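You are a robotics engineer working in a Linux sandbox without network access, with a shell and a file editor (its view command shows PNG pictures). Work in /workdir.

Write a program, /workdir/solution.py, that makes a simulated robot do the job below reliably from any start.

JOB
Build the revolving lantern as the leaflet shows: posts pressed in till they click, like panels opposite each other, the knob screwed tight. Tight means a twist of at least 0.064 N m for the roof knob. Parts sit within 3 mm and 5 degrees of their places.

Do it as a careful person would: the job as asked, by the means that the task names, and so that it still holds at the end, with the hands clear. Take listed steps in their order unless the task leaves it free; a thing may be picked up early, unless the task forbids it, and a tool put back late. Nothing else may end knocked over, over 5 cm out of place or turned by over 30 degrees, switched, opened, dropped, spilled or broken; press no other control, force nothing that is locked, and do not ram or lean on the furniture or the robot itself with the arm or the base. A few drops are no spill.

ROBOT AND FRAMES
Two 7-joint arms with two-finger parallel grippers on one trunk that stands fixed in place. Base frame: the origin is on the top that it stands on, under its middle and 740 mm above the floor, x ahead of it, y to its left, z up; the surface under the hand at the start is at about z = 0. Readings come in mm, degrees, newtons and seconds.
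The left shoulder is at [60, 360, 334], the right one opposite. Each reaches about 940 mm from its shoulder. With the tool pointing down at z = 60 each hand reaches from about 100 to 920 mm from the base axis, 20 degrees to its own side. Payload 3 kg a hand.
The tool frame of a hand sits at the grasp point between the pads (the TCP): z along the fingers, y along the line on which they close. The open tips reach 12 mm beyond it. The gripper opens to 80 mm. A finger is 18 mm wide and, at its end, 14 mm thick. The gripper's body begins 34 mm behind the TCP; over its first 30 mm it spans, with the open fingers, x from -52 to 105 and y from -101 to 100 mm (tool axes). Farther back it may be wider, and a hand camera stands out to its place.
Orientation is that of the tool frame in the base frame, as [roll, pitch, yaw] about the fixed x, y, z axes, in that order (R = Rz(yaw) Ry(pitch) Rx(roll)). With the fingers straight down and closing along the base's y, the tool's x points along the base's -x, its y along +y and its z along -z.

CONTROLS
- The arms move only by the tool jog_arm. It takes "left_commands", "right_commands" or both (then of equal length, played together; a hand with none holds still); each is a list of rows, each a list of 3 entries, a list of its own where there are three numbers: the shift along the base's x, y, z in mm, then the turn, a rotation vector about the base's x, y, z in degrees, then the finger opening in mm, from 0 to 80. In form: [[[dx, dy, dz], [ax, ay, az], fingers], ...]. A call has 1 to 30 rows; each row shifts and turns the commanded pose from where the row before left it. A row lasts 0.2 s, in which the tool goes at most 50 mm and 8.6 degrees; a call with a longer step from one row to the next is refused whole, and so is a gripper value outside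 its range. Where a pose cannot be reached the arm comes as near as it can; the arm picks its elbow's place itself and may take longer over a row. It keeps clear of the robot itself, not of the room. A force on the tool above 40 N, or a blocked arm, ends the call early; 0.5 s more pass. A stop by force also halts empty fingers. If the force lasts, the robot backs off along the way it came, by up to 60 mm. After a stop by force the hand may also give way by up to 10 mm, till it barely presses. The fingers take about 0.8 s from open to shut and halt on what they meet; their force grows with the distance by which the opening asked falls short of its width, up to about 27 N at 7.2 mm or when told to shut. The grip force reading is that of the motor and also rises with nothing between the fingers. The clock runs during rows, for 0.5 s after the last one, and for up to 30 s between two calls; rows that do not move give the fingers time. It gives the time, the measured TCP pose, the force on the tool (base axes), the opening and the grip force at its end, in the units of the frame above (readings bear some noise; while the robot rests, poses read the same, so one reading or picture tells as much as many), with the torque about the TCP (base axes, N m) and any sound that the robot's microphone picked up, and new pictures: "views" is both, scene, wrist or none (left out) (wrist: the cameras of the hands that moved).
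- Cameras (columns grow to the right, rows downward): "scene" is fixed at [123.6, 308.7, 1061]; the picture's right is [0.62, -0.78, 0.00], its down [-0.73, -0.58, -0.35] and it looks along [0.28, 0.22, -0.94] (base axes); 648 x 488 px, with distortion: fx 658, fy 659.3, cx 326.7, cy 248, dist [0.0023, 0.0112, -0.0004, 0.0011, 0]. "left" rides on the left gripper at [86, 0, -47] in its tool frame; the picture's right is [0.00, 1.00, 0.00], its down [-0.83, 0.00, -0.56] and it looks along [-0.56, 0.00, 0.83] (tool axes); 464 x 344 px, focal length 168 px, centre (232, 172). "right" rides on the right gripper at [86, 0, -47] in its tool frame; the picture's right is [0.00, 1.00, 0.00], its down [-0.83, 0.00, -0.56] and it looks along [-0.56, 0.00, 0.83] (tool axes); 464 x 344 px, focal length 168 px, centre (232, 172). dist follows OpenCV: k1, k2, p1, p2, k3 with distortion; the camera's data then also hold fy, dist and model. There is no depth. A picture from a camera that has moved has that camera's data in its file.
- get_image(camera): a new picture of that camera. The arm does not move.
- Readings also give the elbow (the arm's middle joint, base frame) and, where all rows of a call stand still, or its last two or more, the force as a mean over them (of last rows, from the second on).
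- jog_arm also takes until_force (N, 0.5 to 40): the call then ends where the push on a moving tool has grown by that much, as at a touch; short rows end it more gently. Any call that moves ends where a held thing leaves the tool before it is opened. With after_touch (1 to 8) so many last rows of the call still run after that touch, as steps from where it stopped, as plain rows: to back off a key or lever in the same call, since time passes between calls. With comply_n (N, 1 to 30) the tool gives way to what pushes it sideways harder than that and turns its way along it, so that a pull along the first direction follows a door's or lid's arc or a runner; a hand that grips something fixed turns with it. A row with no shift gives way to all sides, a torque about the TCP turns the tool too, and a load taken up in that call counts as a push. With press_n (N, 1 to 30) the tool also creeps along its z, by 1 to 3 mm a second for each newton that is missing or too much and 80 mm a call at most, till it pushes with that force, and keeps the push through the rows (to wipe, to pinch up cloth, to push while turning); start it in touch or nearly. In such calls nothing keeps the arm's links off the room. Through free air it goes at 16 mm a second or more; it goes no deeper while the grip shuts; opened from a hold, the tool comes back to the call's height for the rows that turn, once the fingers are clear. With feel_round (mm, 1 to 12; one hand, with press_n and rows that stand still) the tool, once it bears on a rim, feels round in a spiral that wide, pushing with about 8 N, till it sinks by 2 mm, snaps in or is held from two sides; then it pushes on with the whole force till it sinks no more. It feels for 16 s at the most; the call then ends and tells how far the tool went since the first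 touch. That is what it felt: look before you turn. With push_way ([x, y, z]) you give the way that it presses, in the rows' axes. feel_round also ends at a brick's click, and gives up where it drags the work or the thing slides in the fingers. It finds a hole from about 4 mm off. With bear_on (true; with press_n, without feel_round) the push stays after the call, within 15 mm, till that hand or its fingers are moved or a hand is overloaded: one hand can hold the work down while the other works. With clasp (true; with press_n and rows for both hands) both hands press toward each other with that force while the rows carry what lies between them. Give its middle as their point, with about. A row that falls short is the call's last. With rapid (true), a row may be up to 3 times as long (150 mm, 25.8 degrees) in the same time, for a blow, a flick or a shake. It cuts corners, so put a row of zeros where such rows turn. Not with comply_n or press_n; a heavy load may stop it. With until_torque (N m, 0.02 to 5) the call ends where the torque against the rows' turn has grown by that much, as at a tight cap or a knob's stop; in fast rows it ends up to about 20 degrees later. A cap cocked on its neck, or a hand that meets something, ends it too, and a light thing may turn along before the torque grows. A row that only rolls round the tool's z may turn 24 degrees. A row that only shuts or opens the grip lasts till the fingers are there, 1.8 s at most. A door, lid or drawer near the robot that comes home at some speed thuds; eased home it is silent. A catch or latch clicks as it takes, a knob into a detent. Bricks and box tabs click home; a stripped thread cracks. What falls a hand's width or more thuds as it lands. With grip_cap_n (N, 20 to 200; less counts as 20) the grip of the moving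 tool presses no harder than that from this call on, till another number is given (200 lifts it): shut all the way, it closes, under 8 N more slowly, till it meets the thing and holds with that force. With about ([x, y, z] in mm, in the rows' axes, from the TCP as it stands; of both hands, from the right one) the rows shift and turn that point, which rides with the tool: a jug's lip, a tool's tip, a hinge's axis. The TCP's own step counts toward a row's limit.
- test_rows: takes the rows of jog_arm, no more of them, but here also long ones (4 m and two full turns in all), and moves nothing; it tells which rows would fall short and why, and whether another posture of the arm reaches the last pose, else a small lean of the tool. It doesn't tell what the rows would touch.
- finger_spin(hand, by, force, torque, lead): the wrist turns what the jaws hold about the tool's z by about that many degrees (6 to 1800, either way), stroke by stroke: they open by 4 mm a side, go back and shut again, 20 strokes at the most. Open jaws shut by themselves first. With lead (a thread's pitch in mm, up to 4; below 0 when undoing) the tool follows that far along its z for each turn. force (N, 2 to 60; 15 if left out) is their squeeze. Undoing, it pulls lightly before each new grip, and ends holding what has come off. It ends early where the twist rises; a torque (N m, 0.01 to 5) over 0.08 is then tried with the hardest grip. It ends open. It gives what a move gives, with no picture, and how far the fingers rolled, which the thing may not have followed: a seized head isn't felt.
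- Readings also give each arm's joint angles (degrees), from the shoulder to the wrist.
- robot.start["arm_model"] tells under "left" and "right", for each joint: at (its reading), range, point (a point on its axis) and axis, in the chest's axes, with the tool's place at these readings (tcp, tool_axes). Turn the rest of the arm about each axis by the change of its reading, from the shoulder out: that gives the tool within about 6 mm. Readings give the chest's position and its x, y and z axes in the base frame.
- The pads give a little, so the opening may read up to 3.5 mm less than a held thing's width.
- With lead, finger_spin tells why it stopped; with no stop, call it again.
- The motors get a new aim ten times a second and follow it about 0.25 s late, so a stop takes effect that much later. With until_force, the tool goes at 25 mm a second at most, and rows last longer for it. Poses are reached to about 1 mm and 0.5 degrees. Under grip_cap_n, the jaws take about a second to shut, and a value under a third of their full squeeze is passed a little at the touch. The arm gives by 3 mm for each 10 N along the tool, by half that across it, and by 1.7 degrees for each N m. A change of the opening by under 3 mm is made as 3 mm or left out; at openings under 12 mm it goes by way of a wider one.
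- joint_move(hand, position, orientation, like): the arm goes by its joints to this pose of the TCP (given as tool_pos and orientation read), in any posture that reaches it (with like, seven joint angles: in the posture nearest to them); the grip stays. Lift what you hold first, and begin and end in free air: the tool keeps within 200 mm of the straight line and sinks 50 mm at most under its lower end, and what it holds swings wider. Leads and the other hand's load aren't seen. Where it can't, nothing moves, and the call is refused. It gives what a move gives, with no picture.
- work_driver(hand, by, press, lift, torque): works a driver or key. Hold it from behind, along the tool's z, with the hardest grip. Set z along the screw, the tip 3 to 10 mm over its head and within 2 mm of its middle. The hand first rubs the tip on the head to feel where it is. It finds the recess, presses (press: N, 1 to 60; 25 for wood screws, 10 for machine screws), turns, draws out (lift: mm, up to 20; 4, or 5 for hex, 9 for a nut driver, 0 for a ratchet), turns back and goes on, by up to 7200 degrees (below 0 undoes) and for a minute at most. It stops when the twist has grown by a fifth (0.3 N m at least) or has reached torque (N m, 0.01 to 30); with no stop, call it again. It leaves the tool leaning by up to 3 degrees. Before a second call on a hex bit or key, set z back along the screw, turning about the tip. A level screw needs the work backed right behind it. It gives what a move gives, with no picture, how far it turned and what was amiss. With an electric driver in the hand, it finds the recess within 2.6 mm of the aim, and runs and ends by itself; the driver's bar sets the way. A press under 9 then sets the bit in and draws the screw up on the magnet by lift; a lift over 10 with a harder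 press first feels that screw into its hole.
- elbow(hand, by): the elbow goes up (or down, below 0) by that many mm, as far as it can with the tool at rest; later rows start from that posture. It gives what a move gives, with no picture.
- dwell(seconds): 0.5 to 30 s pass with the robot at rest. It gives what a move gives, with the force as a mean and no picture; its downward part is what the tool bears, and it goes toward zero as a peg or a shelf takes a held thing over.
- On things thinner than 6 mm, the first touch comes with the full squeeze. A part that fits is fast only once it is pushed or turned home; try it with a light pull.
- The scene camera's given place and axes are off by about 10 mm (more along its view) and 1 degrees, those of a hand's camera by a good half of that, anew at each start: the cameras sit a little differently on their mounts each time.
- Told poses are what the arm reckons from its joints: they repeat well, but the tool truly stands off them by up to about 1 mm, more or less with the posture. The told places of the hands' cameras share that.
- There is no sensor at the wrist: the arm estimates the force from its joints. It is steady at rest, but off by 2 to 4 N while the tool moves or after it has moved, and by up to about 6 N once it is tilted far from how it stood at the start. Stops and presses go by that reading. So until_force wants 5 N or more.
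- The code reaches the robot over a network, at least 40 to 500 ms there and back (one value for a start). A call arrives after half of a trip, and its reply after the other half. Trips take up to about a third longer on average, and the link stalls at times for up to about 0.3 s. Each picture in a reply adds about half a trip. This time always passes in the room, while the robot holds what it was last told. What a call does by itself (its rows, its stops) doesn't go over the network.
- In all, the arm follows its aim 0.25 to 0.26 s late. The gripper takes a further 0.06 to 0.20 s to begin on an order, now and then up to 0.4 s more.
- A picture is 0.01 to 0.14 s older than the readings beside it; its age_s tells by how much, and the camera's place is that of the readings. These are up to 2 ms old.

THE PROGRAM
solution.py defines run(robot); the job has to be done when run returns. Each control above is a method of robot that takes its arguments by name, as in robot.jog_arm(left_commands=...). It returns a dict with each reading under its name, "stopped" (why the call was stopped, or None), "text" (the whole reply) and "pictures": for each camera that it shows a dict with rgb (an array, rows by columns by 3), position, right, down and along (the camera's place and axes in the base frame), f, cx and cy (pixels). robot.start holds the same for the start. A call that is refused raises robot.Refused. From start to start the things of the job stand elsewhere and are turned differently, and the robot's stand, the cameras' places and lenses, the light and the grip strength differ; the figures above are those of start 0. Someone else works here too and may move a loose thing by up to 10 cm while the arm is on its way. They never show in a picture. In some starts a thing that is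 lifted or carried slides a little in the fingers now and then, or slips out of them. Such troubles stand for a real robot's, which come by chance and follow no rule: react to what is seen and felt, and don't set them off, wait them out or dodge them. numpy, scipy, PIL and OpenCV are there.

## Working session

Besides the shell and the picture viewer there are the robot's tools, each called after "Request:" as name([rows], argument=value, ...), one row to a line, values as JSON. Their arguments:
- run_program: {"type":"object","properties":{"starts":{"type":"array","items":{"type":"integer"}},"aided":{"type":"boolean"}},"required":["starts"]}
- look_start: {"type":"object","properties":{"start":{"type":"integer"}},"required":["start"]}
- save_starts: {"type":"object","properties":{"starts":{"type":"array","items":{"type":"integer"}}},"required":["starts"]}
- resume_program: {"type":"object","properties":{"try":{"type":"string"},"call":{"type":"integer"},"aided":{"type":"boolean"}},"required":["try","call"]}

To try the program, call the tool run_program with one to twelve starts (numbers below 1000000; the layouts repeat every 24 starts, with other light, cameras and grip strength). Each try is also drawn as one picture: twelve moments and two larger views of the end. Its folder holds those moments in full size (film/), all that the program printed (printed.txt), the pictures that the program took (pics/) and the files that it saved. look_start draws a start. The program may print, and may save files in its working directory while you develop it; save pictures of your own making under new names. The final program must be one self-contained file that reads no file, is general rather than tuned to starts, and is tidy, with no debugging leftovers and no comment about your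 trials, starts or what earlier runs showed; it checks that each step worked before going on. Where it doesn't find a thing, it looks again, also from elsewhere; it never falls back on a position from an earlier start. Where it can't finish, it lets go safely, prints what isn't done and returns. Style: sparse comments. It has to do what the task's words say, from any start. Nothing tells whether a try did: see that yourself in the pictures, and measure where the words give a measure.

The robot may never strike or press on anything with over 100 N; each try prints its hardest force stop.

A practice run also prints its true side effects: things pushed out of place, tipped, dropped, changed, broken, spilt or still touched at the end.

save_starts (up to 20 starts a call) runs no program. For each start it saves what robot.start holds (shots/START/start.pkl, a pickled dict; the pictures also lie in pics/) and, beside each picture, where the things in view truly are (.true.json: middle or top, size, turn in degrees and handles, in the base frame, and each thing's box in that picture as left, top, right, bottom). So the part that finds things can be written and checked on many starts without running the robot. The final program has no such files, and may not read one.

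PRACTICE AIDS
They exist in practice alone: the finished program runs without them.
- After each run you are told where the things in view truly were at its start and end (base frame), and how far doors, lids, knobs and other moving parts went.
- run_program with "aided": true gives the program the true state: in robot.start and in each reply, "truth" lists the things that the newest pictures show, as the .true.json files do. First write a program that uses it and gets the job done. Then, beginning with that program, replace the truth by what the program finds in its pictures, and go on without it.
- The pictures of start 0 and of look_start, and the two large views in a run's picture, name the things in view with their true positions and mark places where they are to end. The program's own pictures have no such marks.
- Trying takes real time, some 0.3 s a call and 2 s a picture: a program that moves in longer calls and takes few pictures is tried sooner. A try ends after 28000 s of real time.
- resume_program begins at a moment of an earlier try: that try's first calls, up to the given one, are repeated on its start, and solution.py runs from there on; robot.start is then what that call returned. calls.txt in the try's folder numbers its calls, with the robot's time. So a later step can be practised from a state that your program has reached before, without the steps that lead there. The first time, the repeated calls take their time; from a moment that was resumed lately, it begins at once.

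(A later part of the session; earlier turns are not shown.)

```bash
cd /workdir && cat src/f_find.py
```

```text
# ---------------------------------------------------------------- finding things by their colours

WOOD, CRIMSON, JADE, PALE, GOLD, WALNUT, YELLOW, PAINT, FOREIGN, HONEY = range(10)


def ramp(values, zero, one):
    return np.clip((values - zero) / (one - zero), 0, 1)


def tints(view):
    """How well each pixel has each colour, judged against the table's wood."""
    log = np.log(cv2.GaussianBlur(view.rgb, (3, 3), 0.6) + 8)
    features = np.dstack([log[..., 0] - log[..., 1], log[..., 1] - log[..., 2], log.mean(2)])
    wood = np.array([0.16, 0.31, 4.9])
    for width in (1.5, 1.0, 1.0, 0.7):
        weight = np.exp(-0.5 * (((features - wood) / (0.06 * width, 0.08 * width, 0.3 * width)) ** 2).sum(2)) + 1e-12
        wood = np.tensordot(weight, features, 2) / weight.sum()
    red, warm, light = np.moveaxis(features - wood, 2, 0)
    crimson = ramp(red - 0.6 * np.maximum(warm, 0), 0.1, 0.24)
    yellow = ramp(warm - red, 0.3, 0.5)
    bare = ramp(np.hypot(red, warm), 0.11, 0.06) * ramp(light, -0.5, -0.35)
    return np.dstack([bare, crimson, ramp(red, -0.25, -0.42),
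                      ramp(warm, -0.08, -0.16) * ramp(np.abs(red + 0.13), 0.16, 0.1) * ramp(light, -0.35, -0.05),
                      ramp(warm - np.abs(red - 0.08), 0.05, 0.2), ramp(np.hypot(red - 0.07, warm + 0.07), 0.17, 0.1) * ramp(light, -0.25, -0.42),
                      yellow, np.maximum(crimson, yellow), 1 - bare,
                      ramp(warm - np.maximum(np.abs(red - 0.04) - 0.07, 0), 0.035, 0.09)]).astype(np.float32)


def circle(radius, z, count=12):
    return np.array([turn((0, 0, 360 * k / count)) @ (radius, 0, z) for k in range(count)])


def square(half, z):
    return np.array([turn((0, 0, yaw)) @ (half, t * half, z) for yaw in range(0, 360, 90) for t in (-0.7, -0.25, 0.25, 0.7)])


def lattice(xs, ys, zs):
    return np.array(list(itertools.product(xs, ys, zs)), float)


CONTENTS = {"rack": [("post", flat(x, 0, 6), None) for x in RACK_PITCH * np.arange(-1, 3)] + [("spindle", flat(-2 * RACK_PITCH, 0, 4), None)],
            "stand": [("panel", flat(0, y, 5), "red" if y < 0 else "yellow") for y in PANEL_PITCH * np.arange(-1.5, 2)]}

# Points of a resting thing with the colour they should show (or should not, where the weight is below 0).
MARKS = {
    "base": [(square(61, 22), CRIMSON, 1), (square(24, 22), CRIMSON, 1), (square(82, 11), CRIMSON, -1.2)],
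    "frame": [(square(61, 11), CRIMSON, 1), (square(47, 11), CRIMSON, 1), (square(24, 3), CRIMSON, -1.5), (square(78, 5), CRIMSON, -1)],
    "roof": [(square(58, 18), JADE, 1), (square(30, 30), JADE, 1), (square(78, 15), JADE, -1.2)],
    "drum": [(circle(15, 53), CRIMSON, 1), (circle(36, 52), CRIMSON, -1), (circle(27, 30), PALE, 0.3), (circle(44, 0), WOOD, 0.7)],
    "lamp": [(circle(12, 22), PALE, 1), (circle(29, 12), PALE, -1), (circle(32, 0), WOOD, 1)],
    "knob": [(circle(5, 13, 6), YELLOW, 1), (circle(30, 13), GOLD, -1), (circle(30, 0), WOOD, 0.5)],
    "rack": [(lattice([-104, -68, -22, 22, 68, 104], [-14, 14], [19]), WALNUT, 1), (lattice([-124, 124], [-12, 12], [0]), WOOD, 0.3)],
    "stand": [(lattice([-30, 30], [-70, -40, 0, 40, 70], [22]), WALNUT, 0.1), (lattice([-35, 0, 35], [-74, 74], [118]), PAINT, -0.7)],
    "post": [(lattice([0], [0], [35, 65, 95, 115]), GOLD, 0.38), (lattice([0], [-20, 20], [115]), GOLD, -0.13)],
    "spindle": [(lattice([0], [0], [28, 35, 86]), GOLD, 0.3), (lattice([0], [0], [121, 131]), GOLD, -0.2)],
    "panel": [(lattice([-42, 0, 42], [0], [101]), PAINT, 0.25), (lattice([-42, 42], [0], [10, 55]), PAINT, 0.15),
              (lattice([-60, 60], [0], [105]), PAINT, -0.18)],
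    "red": [(lattice([-42, 42], [0], [99]), CRIMSON, 0.2)],
    "yellow": [(lattice([-42, 42], [0], [99]), YELLOW, 0.2)]}
YAWS = {"base": 90, "frame": 90, "roof": 90, "rack": 360, "stand": 360}


def rests(kind, lean, height, pitch):
    return [flat(yaw=yaw) @ pose((0, 0, height), turn((0, lean, 0))) @ flat(z=-MIDDLE[kind]) for yaw in range(0, 360, pitch)]


# For things that have fallen over: their marks, the yaws to try these at, and the frames they may have there.
FALLEN = {
    "knob": (MARKS["knob"], [0], rests("knob", 92, 13, 30)),
    "lamp": (MARKS["lamp"], [0], rests("lamp", 90, 18, 24) + rests("lamp", 180, 10.6, 360)),
    "drum": ([(circle(14, 34), FOREIGN, 1), (circle(22, 36), PALE, 0.6), (circle(54, 0), WOOD, 0.5), (circle(50, 30), PALE, -0.6)],
             [0], rests("drum", 90, 28, 24) + rests("drum", 171, 30.5, 60) + rests("drum", 180, 30, 360))}


def sleeve(radius, zs):
    return np.vstack([circle(radius, z, 4) for z in zs])


# For things that may lie any way: their colour, points within and beyond their outline, the turns that keep this
# outline about the same, and the things that have that colour too.
END_FOR_END, BRASSY = [(0, 0, 0), (180, 0, 0)], ("post", "spindle", "knob", "panel", "roof")
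OUTLINES = {
    "post": (HONEY, np.vstack([lattice([0], [0], range(5, 137, 14)), sleeve(6, (22, 68, 114))]),
             np.vstack([lattice([0], [0], (-18, -9, 146, 155)), sleeve(20, (30, 106))]), END_FOR_END, BRASSY),
    "spindle": (GOLD, lattice([0], [0], range(4, 104, 6)),
                np.vstack([lattice([0], [0], (-14, -7, 111, 118)), sleeve(13, (20, 80))]), END_FOR_END, BRASSY),
    "panel": (PAINT, lattice((-44, -15, 15, 44), [0], (5, 38, 70, 103)),
              np.vstack([lattice((-56, 56), [0], (10, 54, 98)), lattice((-40, 0, 40), [0], (-7, 115))]),
              [(0, 0, 0), (0, 90, 0)], BRASSY + ("base", "frame", "drum")),
    "frame": (CRIMSON, square(54, 6), np.vstack([square(30, 6)[::2], square(78, 6)]), [(0, 0, 0)], ("base", "panel", "drum")),
    "roof": (JADE, np.vstack([square(58, 17), square(25, 28)[::2]]), square(77, 15), [(0, 0, 0)], ())}
EMBLEMS = {"red": np.array([turn((0, 72 * k, 0)) @ (0, 0, 18) + 53 * UP for k in range(5)]),
           "yellow": lattice((-26, -20, 20, 26), [0], [42])}


def robot_shape(shoulders):
    shape = Shape()
    shape.cone(52, 0, 52, 600, count=0)
    for shoulder in shoulders:
        shape.cone(82, 0, 74, 420, count=0, at=shoulder[:2])
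    return shape


class Survey:
    """Several views of the table, in which what is known already is covered up."""

    def __init__(self, views, known=(), rough=False):
        self.views, self.tints, self.known, self.rough = views, [tints(view) for view in views], [], rough
        self.ends, self.open = [], []
        for view in views:
            rows, columns = np.mgrid[1:view.rgb.shape[0] + 2:3, 1:view.rgb.shape[1] + 2:3]
            rays = lift((np.dstack([columns, rows]) - view.centre) / view.focal, 1) @ view.camera[:3, :3].T
            eye = view.camera[:3, 3]
            self.ends.append((eye + rays * eye[2] / np.maximum(-rays[..., 2:], 0.1)).reshape(-1, 3))
            self.open.append(~view.fingers.hides(view.tool, eye, self.ends[-1], 3).reshape(rows.shape))
        for shape, frame in known:
            self.cover(shape, frame)

    def cover(self, shape, frame):
        self.known.append((shape, frame))
        for view, ends, clear in zip(self.views, self.ends, self.open):
            clear &= ~shape.hides(frame, view.camera[:3, 3], ends, 3).reshape(clear.shape)

    def read(self, points, colours):
        """For each view, how well the points show the colours, and whether they can be seen at all."""
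        for view, tint, clear in zip(self.views, self.tints, self.open):
            pixels = view.project(points)
            column, row = np.moveaxis(np.clip(pixels + 0.5, 0, np.array(tint.shape[1::-1]) - 1).astype(int), -1, 0)
            seen = view.inside(pixels, 1) & clear[row // 3, column // 3]
            yield tint[row, column, colours] * seen, seen

    def shown(self, points, colours, witnesses=1):
        values, seen = zip(*self.read(points, colours))
        return np.sum(values, 0) / (np.maximum(np.sum(seen, 0), witnesses) + 0.25)

    def spot(self, marks, yaws, region):
        """The likeliest few frames for a thing with these marks, each with its score."""
        points = np.vstack([points for points, _, _ in marks])
        colours, weights = np.array([(colour, weight / len(points)) for points, colour, weight in marks for _ in points]).T
        colours, weights = colours.astype(int), weights / weights[weights > 0].sum()
        core, colour, _ = marks[0]
        reach = np.linalg.norm(core[:, :2], axis=1).min()
        near = np.zeros(region.shape, np.float32)
        near[region] = self.shown(lift(GRID[region], core[0, 2]), colour)
        every = 1 if reach < 20 else 2
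        places = lift(GRID[::every, ::every][(region & (cv2.dilate(near, disc(reach)) > 0.45))[::every, ::every]], 0)
        if not len(places):
            return []
        scores, turned = np.full(len(places), -1.0), np.zeros(len(places))
        for yaw in yaws:
            marked = points @ turn((0, 0, yaw)).T
            likely = np.flatnonzero(self.shown(places[:, None] + marked[:len(core):3], colour).mean(1) > 0.3)
            score = self.shown(places[likely, None] + marked, colours) @ weights
            better = score > scores[likely]
            scores[likely[better]], turned[likely[better]] = score[better], yaw
        found = []
        while len(found) < 4 and scores.max() > 0.2:
            k = scores.argmax()
            found.append((scores[k], flat(*places[k], turned[k])))
            scores[np.linalg.norm(places - places[k], axis=1) < 18] = -1
        return found

    def candidates(self, marks, yaws, region, least):
        """The best few spots, each with its score, the views that show it and what may hide it."""
        found = self.spot(marks, yaws, region)
        return [(score, frame, [view for view in self.views if view.inside(view.project(frame[:3, 3]), 8)],
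                 [(shape, where) for shape, where in self.known if apart(where, frame) < 300 or not where[:3, 3].any()])
                for score, frame in found if score >= max(least, found[0][0] - 0.22)]

    def match(self, parts, frame, views, others):
        """Fits things that stand on the table; to each view by itself while the cameras' mounts are only roughly known."""
        if not self.rough or not views:
            return refine_group(parts, frame, views, others, (5, 5, 0.01, 0.01, 0.01, 5))
        shares, frames = zip(*(refine_group(parts, frame, [view], others, (8, 8, 6, 0.3, 0.3, 5), reaches=(8, 5, 3, 2)) for view in views))
        best = frames[np.argmax(shares)]
        return np.mean(shares), flat(*best[:2, 3], 0, yaw_of(best))

    def standing(self, kind, region, contents):
        marks = [(apply(thing.slot, points), colour, weight) for thing in contents
                 for points, colour, weight in MARKS[thing.kind] + MARKS.get(thing.colour, [])] + MARKS[kind]
        parts = [(SHAPES[kind], np.eye(4))] + [(thing.shape, thing.slot) for thing in contents]
        return [(score, *self.match(parts, frame @ flat(yaw=yaw), views, others))
                for score, frame, views, others in self.candidates(marks, range(0, YAWS.get(kind, 1), 6), region, 0.42)
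                for yaw in ((0, -3.5, 3.5) if kind in CONTENTS else (0,))]

    def toppled(self, kind, region):
        marks, yaws, frames = FALLEN[kind]
        parts, pivot, results = [(SHAPES[kind], np.eye(4))], (0, 0, MIDDLE[kind]), []
        for score, frame, views, others in self.candidates(marks, yaws, region, 0.3):
            fits = [refine_group(parts, frame @ rest, views, others, (6, 6, 0.1, 0.05, 0.05, 12), pivot, (7, 4, 2, 2))
                    for rest in frames]
            fits.sort(key=lambda entry: -entry[0])
            if fits[0][0] < FAIR[kind] + 0.08:
                propped = [refine_group(parts, start, views, others, (6, 6, 6, 12, 12, 12), pivot, (7, 5, 3, 2, 2))
                           for _, start in fits[:3]]
                fits += [(share - 0.06, fitted) for share, fitted in propped]
            results += [(score, *entry) for entry in fits]
        return results

    def tumbled(self, kind, region, seeds):
        """The likeliest frames of a thing in any attitude, each with its score; found by many small climbs."""
        colour, within, beyond, _, _ = OUTLINES[kind]
        middle, random = np.array([0, 0, MIDDLE[kind]]), np.random.default_rng(0)
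        marks = np.vstack([within, beyond]) - middle
        weights = np.repeat([1 / len(within), -0.7 / len(beyond)], [len(within), len(beyond)])

        def rated(places, turns):
            points = places[:, None] + marks @ turns.transpose(0, 2, 1)
            sunk = np.maximum(-points[:, :len(within), 2].min(1), 0)
            return self.shown(points, colour, 2) @ weights - 0.03 * sunk - (kind not in SLIM) * (turns[:, 2, 2] < 0.3)

        hull = np.vstack([layer[self.shown(layer, colour, 2) > 0.52] for layer in (lift(GRID[region], z) for z in range(2, 200, 5))]
                         + [apply(seed, within) for seed in seeds])
        turns = Rotation.random(12000, random).as_matrix()
        places = random.choice(hull, len(turns)) - (turns @ random.choice(marks[:len(within)], len(turns))[..., None])[..., 0]
        places[:len(seeds)], turns[:len(seeds)] = [apply(seed, middle) for seed in seeds], [seed[:3, :3] for seed in seeds]
        scores = rated(places, turns)
        for step, count in zip(np.geomspace(16, 0.8, 36), np.geomspace(1500, 100, 36).astype(int)):
            best = np.argsort(-scores)[:count]
            places, turns, scores = places[best], turns[best], scores[best]
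            for _ in range(3):
                shifts, twists = random.normal(0, step, (2, count, 3)) * random.random((2, count, 3)) ** 2
                pivots = (turns @ random.choice(marks[:len(within)], count)[..., None])[..., 0]
                twists = turn(1.5 * twists)
                trial = places + shifts + pivots - (twists @ pivots[..., None])[..., 0], twists @ turns
                rating = rated(*trial)
                better = rating > scores
                places[better], turns[better], scores[better] = trial[0][better], trial[1][better], rating[better]
        found = []
        while len(found) < 4 and scores.max() > max([0.3] + [score - 0.2 for score, _ in found]):
            k = scores.argmax()
            found.append((scores[k], pose(places[k] - turns[k] @ middle, turns[k])))
            scores[np.linalg.norm(places - places[k], axis=1) < 10] = -1
        return found

    def anyhow(self, kind, region, seeds, others):
        """Like standing, for a thing that may lie or lean any way."""
        parts, pivot, results = [(SHAPES[kind], np.eye(4))], np.array([0, 0, MIDDLE[kind]]), []
        for score, frame in self.tumbled(kind, region, seeds):
            views = [view for view in self.views if view.inside(view.project(apply(frame, pivot)), 8)]
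            for flip, roll in itertools.product(OUTLINES[kind][3], (0, 30, 60) if kind == "post" else (0,)):
                start = frame @ pose(pivot, turn(flip) @ turn((0, 0, roll))) @ pose(-pivot)
                results.append((score, *refine_group(parts, start, views, others, (5, 5, 5, 8, 8, 8), pivot, (6, 4, 3, 2, 2))))
        return results

    def locate(self, kind, region, contents=(), least=0.0, fallen=False, results=()):
        """The share of edges met by the best match for that kind of thing, with the things it holds, and its frame or None."""
        results = list(results)
        if kind not in SLIM:
            results += [(score, share + 0.06 * (fallen or bool(results)), frame) for score, share, frame in self.standing(kind, region, contents)]
        if fallen:
            results += self.toppled(kind, region)
        results = sorted((entry for entry in results if entry[1] >= least), key=lambda entry: -0.5 * entry[0] - entry[1])
        self.last = [(r[0], r[1], lean_of(r[2])) for r in results]
        if not results:
            return 0.0, None
        _, share, frame = results[0]
        if kind == "lamp" and fallen and not self.hole_shows(frame):
            frame = frame @ pose((0, 0, 21.6), turn((180, 0, 0)))
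        if kind == "drum" and 60 < lean_of(frame) < 120:
            frame = max(frame, frame @ pose((0, 0, 50), turn((180, 0, 0))),
                        key=lambda end: self.shown(apply(end, circle(15, 53, 24)), CRIMSON).mean())
        return share, frame

    def hole_shows(self, lamp):
        """Whether the lamp's dark hole is at the end where this frame has it."""
        vote = 0.0
        for view, (z, sign) in itertools.product(self.views, ((21.6, 1), (0, -1))):
            facing = sign * unit(view.camera[:3, 3] - apply(lamp, (0, 0, z))) @ lamp[:3, 2]
            middle, round_it = (view.sample(view.project(apply(lamp, circle(radius, z)))[None])[0].mean(1) for radius in (2, 9))
            vote += sign * max(facing - 0.17, 0) * (np.clip(1 - middle.min() / (np.median(round_it) + 1), 0, 0.45) - 0.2)
        return vote >= 0

    def right_way_up(self, panel, colour):
        """The panel's frame, turned over if its emblem stands on its head."""
        def ink(frame):
            return sum(view.sample(view.project(apply(frame, EMBLEMS[colour]))[None])[0, :, 1].mean() for view in self.views)

        return (max if colour == "red" else min)(panel, panel @ pose((0, 0, 108), turn((0, 180, 0))), key=ink)

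    def yellowness(self, panel, others):
        points, total = apply(panel, lattice(range(-42, 43, 12), [0], [80, 92, 104])), []
        for view, tint in zip(self.views, self.tints):
            pixels = view.project(points)
            seen = view.inside(pixels) & ~np.any([shape.hides(frame, view.camera[:3, 3], points, 2) for shape, frame in others], 0)
            total += list(view.sample(pixels[None], tint[..., YELLOW] - tint[..., CRIMSON])[0, seen])
        return np.mean(total) if total else 0.0

    def wooden(self, points):
        return np.max([value for value, _ in self.read(points, WOOD)], 0) > 0.6

    def table(self):
        bare = cv2.morphologyEx(self.wooden(lift(GRID, 0)).astype(np.uint8), cv2.MORPH_OPEN, disc(8))
        _, labels, stats, _ = cv2.connectedComponentsWithStats(cv2.dilate(bare, disc(16)))
        table = np.zeros_like(bare)
        if bare.any():
            main = (labels == 1 + stats[1:, cv2.CC_STAT_AREA].argmax()) & (bare > 0)
            cv2.fillConvexPoly(table, cv2.convexHull(np.argwhere(main)[:, ::-1].astype(np.int32)), 1)
        return table

    def clutter(self, table):
        """How high the things on the table that are not covered up can be; a leaflet slopes back from its foot."""
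        floor = lift(GRID, 0)
        bare = cv2.morphologyEx(self.wooden(floor).astype(np.uint8), cv2.MORPH_OPEN, disc(8)) > 0
        seen = np.any([seen for _, seen in self.read(floor, WOOD)], 0)
        kit = cv2.dilate(height_map(self.known), disc(28)) > 0
        taken = cv2.morphologyEx((seen & ~bare & ~kit) * cv2.erode(table, disc(16)), cv2.MORPH_OPEN, disc(8)) > 0
        levels = np.arange(10, 280, 10)
        clear = np.array([self.wooden(lift(GRID[taken], z)) for z in levels])
        heights = np.zeros(taken.shape, np.float32)
        heights[taken] = np.where(clear.any(0), levels[clear.argmax(0)], levels[-1])
        heights = cv2.dilate(heights, disc(4)) * taken
        leaflet = cv2.blur((self.shown(floor, PALE) - 0.3) * taken, (15, 15)) > 0
        depth = np.cumsum(taken, 0)
        depth -= np.maximum.accumulate(depth * ~taken, 0)
        return np.where(leaflet, np.minimum(heights, 1.9 * CELL * depth), heights).astype(np.float32)
```

```bash
cd /workdir && cat src/a_geom.py src/b_vision.py; cat fin
```

```text
"""Builds the revolving lantern with two arms, guided by the hand cameras and by touch."""
import contextlib
import functools
import itertools

import cv2
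import numpy as np
from scipy.spatial.transform import Rotation

UP = np.array([0.0, 0.0, 1.0])
HANDS = ("left", "right")


# ---------------------------------------------------------------- geometry

def turn(vector):
    return Rotation.from_rotvec(np.radians(np.asarray(vector, float))).as_matrix()


def turn_of(matrix):
    return np.degrees(Rotation.from_matrix(matrix[:3, :3]).as_rotvec())


def pose(position=(0, 0, 0), rotation=None):
    result = np.eye(4)
    result[:3, 3] = position
    if rotation is not None:
        result[:3, :3] = rotation
    return result


def flat(x=0.0, y=0.0, z=0.0, yaw=0.0):
    return pose((x, y, z), turn((0, 0, yaw)))


def nudge(six):
    return pose(six[:3], turn(six[3:6]))


def moved(frame, shift):
    return pose(frame[:3, 3] + shift, frame[:3, :3])


def swayed(frame, six, pivot=(0, 0, 0)):
    """The frame shifted and turned along the room's axes, about a point of its own."""
    axes = turn(six[3:6]) @ frame[:3, :3]
    return pose(apply(frame, pivot) + six[:3] - axes @ pivot, axes)


def inverse(frame):
    return pose(-frame[:3, :3].T @ frame[:3, 3], frame[:3, :3].T)


def apply(frame, points):
    return np.asarray(points, float) @ frame[:3, :3].T + frame[:3, 3]


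def unit(vectors):
    vectors = np.asarray(vectors, float)
    return vectors / np.maximum(np.linalg.norm(vectors, axis=-1, keepdims=True), 1e-9)


def wrap(angle, period=360.0):
    return (angle + period / 2) % period - period / 2


def yaw_of(frame):
    return np.degrees(np.arctan2(frame[1, 0], frame[0, 0]))


def lean_of(frame):
    return np.degrees(np.arccos(np.clip(frame[2, 2], -1, 1)))


def downward(yaw, tilt=0.0):
    """Tool axes with the hand camera facing `yaw` and the fingers tipped that way by `tilt`."""
    return turn((0, 0, yaw)) @ turn((0, -tilt, 0)) @ np.diag([-1.0, 1.0, -1.0])


def apart(a, b):
    return np.linalg.norm(a[:3, 3] - b[:3, 3])


def stride(a, b, step, swing):
    """The shift and the turn of the equal steps from one pose to another, and their number."""
    shift, twist = (b - a)[:3, 3], turn_of(b[:3, :3] @ a[:3, :3].T)
    count = int(max(1, np.ceil(np.linalg.norm(shift) / step), np.ceil(np.linalg.norm(twist) / swing)))
    return shift / count, twist / count, count


# ---------------------------------------------------------------- pictures and edge fitting

# How the log colour changes across an edge, towards its marked side.
ANY, DARK, LIGHT, RED, GREEN, BRASS, WHITE = range(7)
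CONTRASTS = np.array([(0, 0, 0), (-0.33, -0.33, -0.33), (0.33, 0.33, 0.33), (1, -1, 0),
                      (-1, 1, 0), (0.5, 0.5, -1), (-1, 0, 1)])


class View:
    def __init__(self, picture, hand, tool, gap):
        self.rgb = np.asarray(picture["rgb"], np.float32)
        axes = np.column_stack([picture["right"], picture["down"], picture["along"]])
        self.told = pose(picture["position"], Rotation.from_matrix(axes).as_matrix())
        self.camera = self.told
        self.focal = np.array([picture["f"], picture.get("fy", picture["f"])], float)
        self.centre = np.array([picture["cx"], picture["cy"]], float) - 0.5
        self.dist = np.asarray(picture.get("dist", np.zeros(5)), float)
        self.hand, self.tool, self.gap, self.fingers = hand, tool, gap, fingers(gap)

    def project(self, points, camera=None):
        local = apply(inverse(self.camera if camera is None else camera), points)
        xy = local[..., :2] / np.maximum(local[..., 2:], 1e-3)
        r2 = np.minimum((xy ** 2).sum(-1, keepdims=True), 4.0)
        return xy * (1 + r2 * (self.dist[0] + r2 * self.dist[1])) * self.focal + self.centre

    def inside(self, pixels, margin=2.0):
        size = np.array(self.rgb.shape[1::-1]) - 1
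        return ((pixels >= margin) & (pixels <= size - margin)).all(-1)

    def sample(self, pixels, image=None):
        grid = np.clip(pixels, -10, 2000).astype(np.float32)
        image = self.rgb if image is None else image
        return cv2.remap(image, grid, None, cv2.INTER_LINEAR, borderMode=cv2.BORDER_REPLICATE)


class Shape:
    """A rigid part: sampled edges, turned surfaces and the convex solids that hide things."""

    def __init__(self):
        self.edges = np.zeros((0, 10))
        self.cones = []
        self.solids = []

    def add(self, points, along, side, kind):
        rows = [np.broadcast_to(part, points.shape) for part in (points, along, side)]
        self.edges = np.vstack([self.edges, np.column_stack(rows + [np.full(len(points), kind)])])

    def line(self, a, b, side=(0, 0, 0), kind=ANY, count=12):
        a, b = np.asarray(a, float), np.asarray(b, float)
        self.add(a + np.linspace(0.14, 0.86, count)[:, None] * (b - a) if count < 6 else
                 a + np.linspace(0.05, 0.95, count)[:, None] * (b - a), unit(b - a), side, kind)

    def square(self, half, z, kind=ANY, count=16, at=(0, 0), inward=True):
        for k in range(4):
            frame = flat(*at, z, 90 * k)
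            a, b = apply(frame, [(half, -half, 0), (half, half, 0)])
            self.line(a, b, frame[:3, 0] * (-1 if inward else 1), kind, count)

    def ring(self, radius, z, kind=ANY, count=24, at=(0, 0), side=None):
        angle = np.arange(count) * 2 * np.pi / count
        out = np.column_stack([np.cos(angle), np.sin(angle), 0 * angle])
        self.add(out * radius + (*at, z), np.cross(UP, out), -out if side is None else side, kind)

    def block(self, low, high, frame=np.eye(4)):
        normals = np.vstack([frame[:3, :3].T, -frame[:3, :3].T])
        self.solids.append((normals, np.concatenate([high, np.negative(low)]) + normals @ frame[:3, 3]))

    def cone(self, r0, z0, r1, z1, kind=ANY, count=6, at=(0, 0), sides=12):
        angle = np.arange(sides) * 2 * np.pi / sides
        slope = (r1 - r0) / (z1 - z0)
        normals = np.column_stack([np.cos(angle), np.sin(angle), np.full(sides, -slope)])
        shrink = np.cos(np.pi / sides) if sides > 4 else 1.0
        offsets = (r0 - slope * z0) - (1 - shrink) * max(r0, r1) + normals[:, :2] @ at
        scale = np.hypot(1, slope)
        self.solids.append((np.vstack([normals / scale, UP, -UP]), np.append(offsets / scale, [z1, -z0])))
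        if count:
            self.cones.append((r0, z0, r1, z1, kind, count, np.array([*at, 0.0])))

    def outline(self, eye):
        """All edges as seen from `eye`, the outlines of the turned surfaces included."""
        rows = [self.edges]
        for r0, z0, r1, z1, kind, count, at in self.cones:
            d = eye - at
            cosine = (r0 + (r1 - r0) * (d[2] - z0) / (z1 - z0)) / max(np.hypot(d[0], d[1]), 1e-6)
            for sign in (-1, 1):
                angle = np.arctan2(d[1], d[0]) + sign * np.arccos(np.clip(cosine, -1, 1))
                out = np.array([np.cos(angle), np.sin(angle), 0.0])
                a, b = at + out * r0 + UP * z0, at + out * r1 + UP * z1
                block = np.zeros((count, 10))
                block[:, :3] = a + np.linspace(0.15, 0.85, count)[:, None] * (b - a)
                block[:, 3:6] = unit(b - a) if abs(cosine) < 0.95 else 0.0
                block[:, 6:9], block[:, 9] = -out, kind
                rows.append(block)
        return np.vstack(rows)

    def hides(self, frame, eye, points, grow=-0.3):
        back = inverse(frame)
        eye, points = apply(back, eye), apply(back, points)
        hidden = np.zeros(len(points), bool)
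        for normals, offsets in self.solids:
            room = offsets + grow - normals @ eye
            rate = (points - eye) @ normals.T
            cross = room / np.where(np.abs(rate) < 1e-9, 1e-9, rate)
            enter = np.where(rate < 0, cross, 0).max(1)
            leave = np.where(rate >= 0, cross, 1).min(1)
            hidden |= np.maximum(enter, 0) < np.minimum(leave, 1)
        return hidden


def fingers(gap):
    shape = Shape()
    for side in (-1, 1):
        for inner, outer, z0, z1 in ((1, 14, -6, 9.5), (8, 22, -16, -6), (10, 27, -70, -16)):
            ys = sorted([side * (gap / 2 + inner), side * (gap / 2 + outer)])
            shape.block((-9, ys[0], z0), (9, ys[1], z1))
    shape.block((-30, -105, -90), (30, 105, -36))
    return shape


class Sight:
    """The edges of one part that one picture should show."""

    def __init__(self, view, camera, shape, frame, others=()):
        self.view = view
        eye = camera[:3, 3]
        edges = shape.outline(apply(inverse(frame), eye))
        points = apply(frame, edges[:, :3])
        pixels = view.project(points, camera)
        along = view.project(apply(frame, edges[:, :3] + 0.1 * edges[:, 3:6]), camera) - pixels
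        side = view.project(apply(frame, edges[:, :3] + 0.1 * edges[:, 6:9]), camera) - pixels
        depth = (points - eye) @ camera[:3, 2]
        keep = view.inside(pixels, 3) & (depth > 20)
        keep &= np.linalg.norm(along, axis=1) * depth > 0.015 * view.focal[0]
        keep &= ~shape.hides(frame, eye, points)
        for other, where in others:
            keep &= ~other.hides(where, eye, points - 2.0 * unit(points - eye), 0.7)
        if shape.solids:
            keep &= ~view.fingers.hides(view.tool, eye, points - 2.0 * unit(points - eye), 0.6)
        normal = unit(along[:, ::-1] * (1, -1))
        normal *= np.where((normal * side).sum(1) < 0, -1, 1)[:, None]
        self.keep, self.points, self.pixels = keep, edges[keep, :3], pixels[keep]
        self.normal, self.kinds = normal[keep], edges[keep, 9].astype(int)

    def profile(self, reach):
        """Edge strength across each edge point, in half pixels out to `reach`."""
        steps = np.arange(-2 * reach - 4, 2 * reach + 5) * 0.5
        line = self.pixels[:, None] + steps[None, :, None] * self.normal[:, None]
        tangent = self.normal[:, None, ::-1] * (1, -1)
        colours = sum(self.view.sample(line + k * tangent) for k in (-0.8, 0, 0.8)) / 3
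        slope = np.linalg.norm(colours[:, 5:-3] + colours[:, 6:-2] - colours[:, 3:-5] - colours[:, 2:-6], axis=2)
        change = np.log(colours[:, 7:-1] + 12) - np.log(colours[:, 1:-7] + 12)
        agree = np.einsum("nkc,nc->nk", change, CONTRASTS[self.kinds])
        gate = np.where(self.kinds[:, None] == ANY, 1.0, np.clip((agree - 0.01) / 0.07, 0, 1))
        gate = gate * self.view.inside(line[:, 4:-4], 1)
        return slope / 2, gate

    def measure(self, reach):
        """Up to three picture edges for each point: offsets along its normal, and weights."""
        slope, gate = self.profile(reach)
        left, mid, right = slope[:, :-2], slope[:, 1:-1], slope[:, 2:]
        near = cv2.dilate(slope.astype(np.float32), np.ones((1, 7), np.uint8))[:, 1:-1]
        worth = np.where((mid >= left) & (mid > right) & (mid > 0.55 * near), mid * gate[:, 1:-1], 0)
        where = np.arange(mid.shape[1]) + 1 + 0.5 * (left - right) / np.minimum(left - 2 * mid + right, -1e-6)
        best = np.argsort(-worth, axis=1)[:, :3]
        worth = np.take_along_axis(worth, best, 1)
        self.offsets = np.take_along_axis(where, best, 1) * 0.5 - reach
        self.weights = np.clip((worth - 6) / 22, 0, 1) * (worth > 0.3 * worth[:, :1])


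def fit(layout, spread, reaches=(6, 4, 2, 2), start=None):
    """Fits the parameters of `layout` to the pictures; gives them and the shares met of all edges and of the level ones."""
    spread = np.asarray(spread, float)
    x = np.zeros(len(spread)) if start is None else np.array(start, float)
    for reach in reaches:
        sights = [Sight(*entry) for entry in layout(x)]
        if sum(len(s.points) for s in sights) < 8:
            return x, 0.0, 0.0
        used = [i for i, s in enumerate(sights) if len(s.points)]
        for i in used:
            sights[i].measure(reach)

        def shifts(values):
            entries = layout(values)
            return np.concatenate([
                ((sights[i].view.project(apply(entries[i][3], sights[i].points), entries[i][1])
                  - sights[i].pixels) * sights[i].normal).sum(1) for i in used])

        slopes = np.column_stack([shifts(x + step) / 0.01 for step in np.eye(len(x)) * 0.01])
        offsets = np.vstack([sights[i].offsets for i in used])
        weights = np.vstack([sights[i].weights for i in used])
        change = np.zeros(len(x))
        for width in np.geomspace(reach * 0.6, reach * 0.25, 5):
            miss = offsets - (slopes @ change)[:, None]
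            votes = weights * np.exp(-0.5 * (miss / width) ** 2)
            pick = votes.argmax(1)[:, None]
            weight = np.take_along_axis(votes, pick, 1)[:, 0] / 0.6 ** 2
            normal = slopes.T @ (slopes * weight[:, None]) + np.diag(spread ** -2.0)
            target = np.take_along_axis(offsets, pick, 1)[:, 0]
            change = np.linalg.solve(normal, slopes.T @ (weight * target) - x / spread ** 2)
        x = x + change
    met = ((np.abs(miss) < 0.9) & (weights > 0.15)).any(1)
    level = np.concatenate([np.abs(sights[i].normal[:, 1]) > 0.6 for i in used])
    source = np.concatenate([np.full(len(sights[i].points), id(sights[i].view)) for i in used])
    shares = [met[source == key].mean() for key in set(source) if (source == key).mean() > 0.08]
    return x, float(min(np.mean(shares), min(shares) + 0.1)), float(met[level].sum() / max(level.sum(), 4))

#!/usr/bin/env python3
import ast,glob,subprocess,sys
src=''.join(open(f).read() for f in sorted(glob.glob('/workdir/src/[a-i]_*.py')))
lines=src.split('\n'); drop=set()
for n in ast.walk(ast.parse(src)):
    if isinstance(n,ast.Expr) and isinstance(n.value,ast.Call) and isinstance(n.value.func,ast.Attribute) and n.value.func.attr in('note','truth','check') and getattr(n.value.func.value,'id','')=='self':
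        drop|=set(range(n.lineno,n.end_lineno+1))
    elif isinstance(n,ast.Assign) and isinstance(n.targets[0],ast.Attribute) and n.targets[0].attr in('refusal','last'):
        drop|=set(range(n.lineno,n.end_lineno+1))
    elif isinstance(n,ast.FunctionDef) and n.name=='note':
        drop|=set(range(n.lineno,n.end_lineno+2))
out='\n'.join(l for i,l in enumerate(lines,1) if i not in drop)
ast.parse(out); dst=sys.argv[1] if len(sys.argv)>1 else '/workdir/solution.py'
open(dst,'w').write(out); subprocess.run(['python3','/workdir/dev/lint.py',dst]); print(out.count('\n'),'lines')
```

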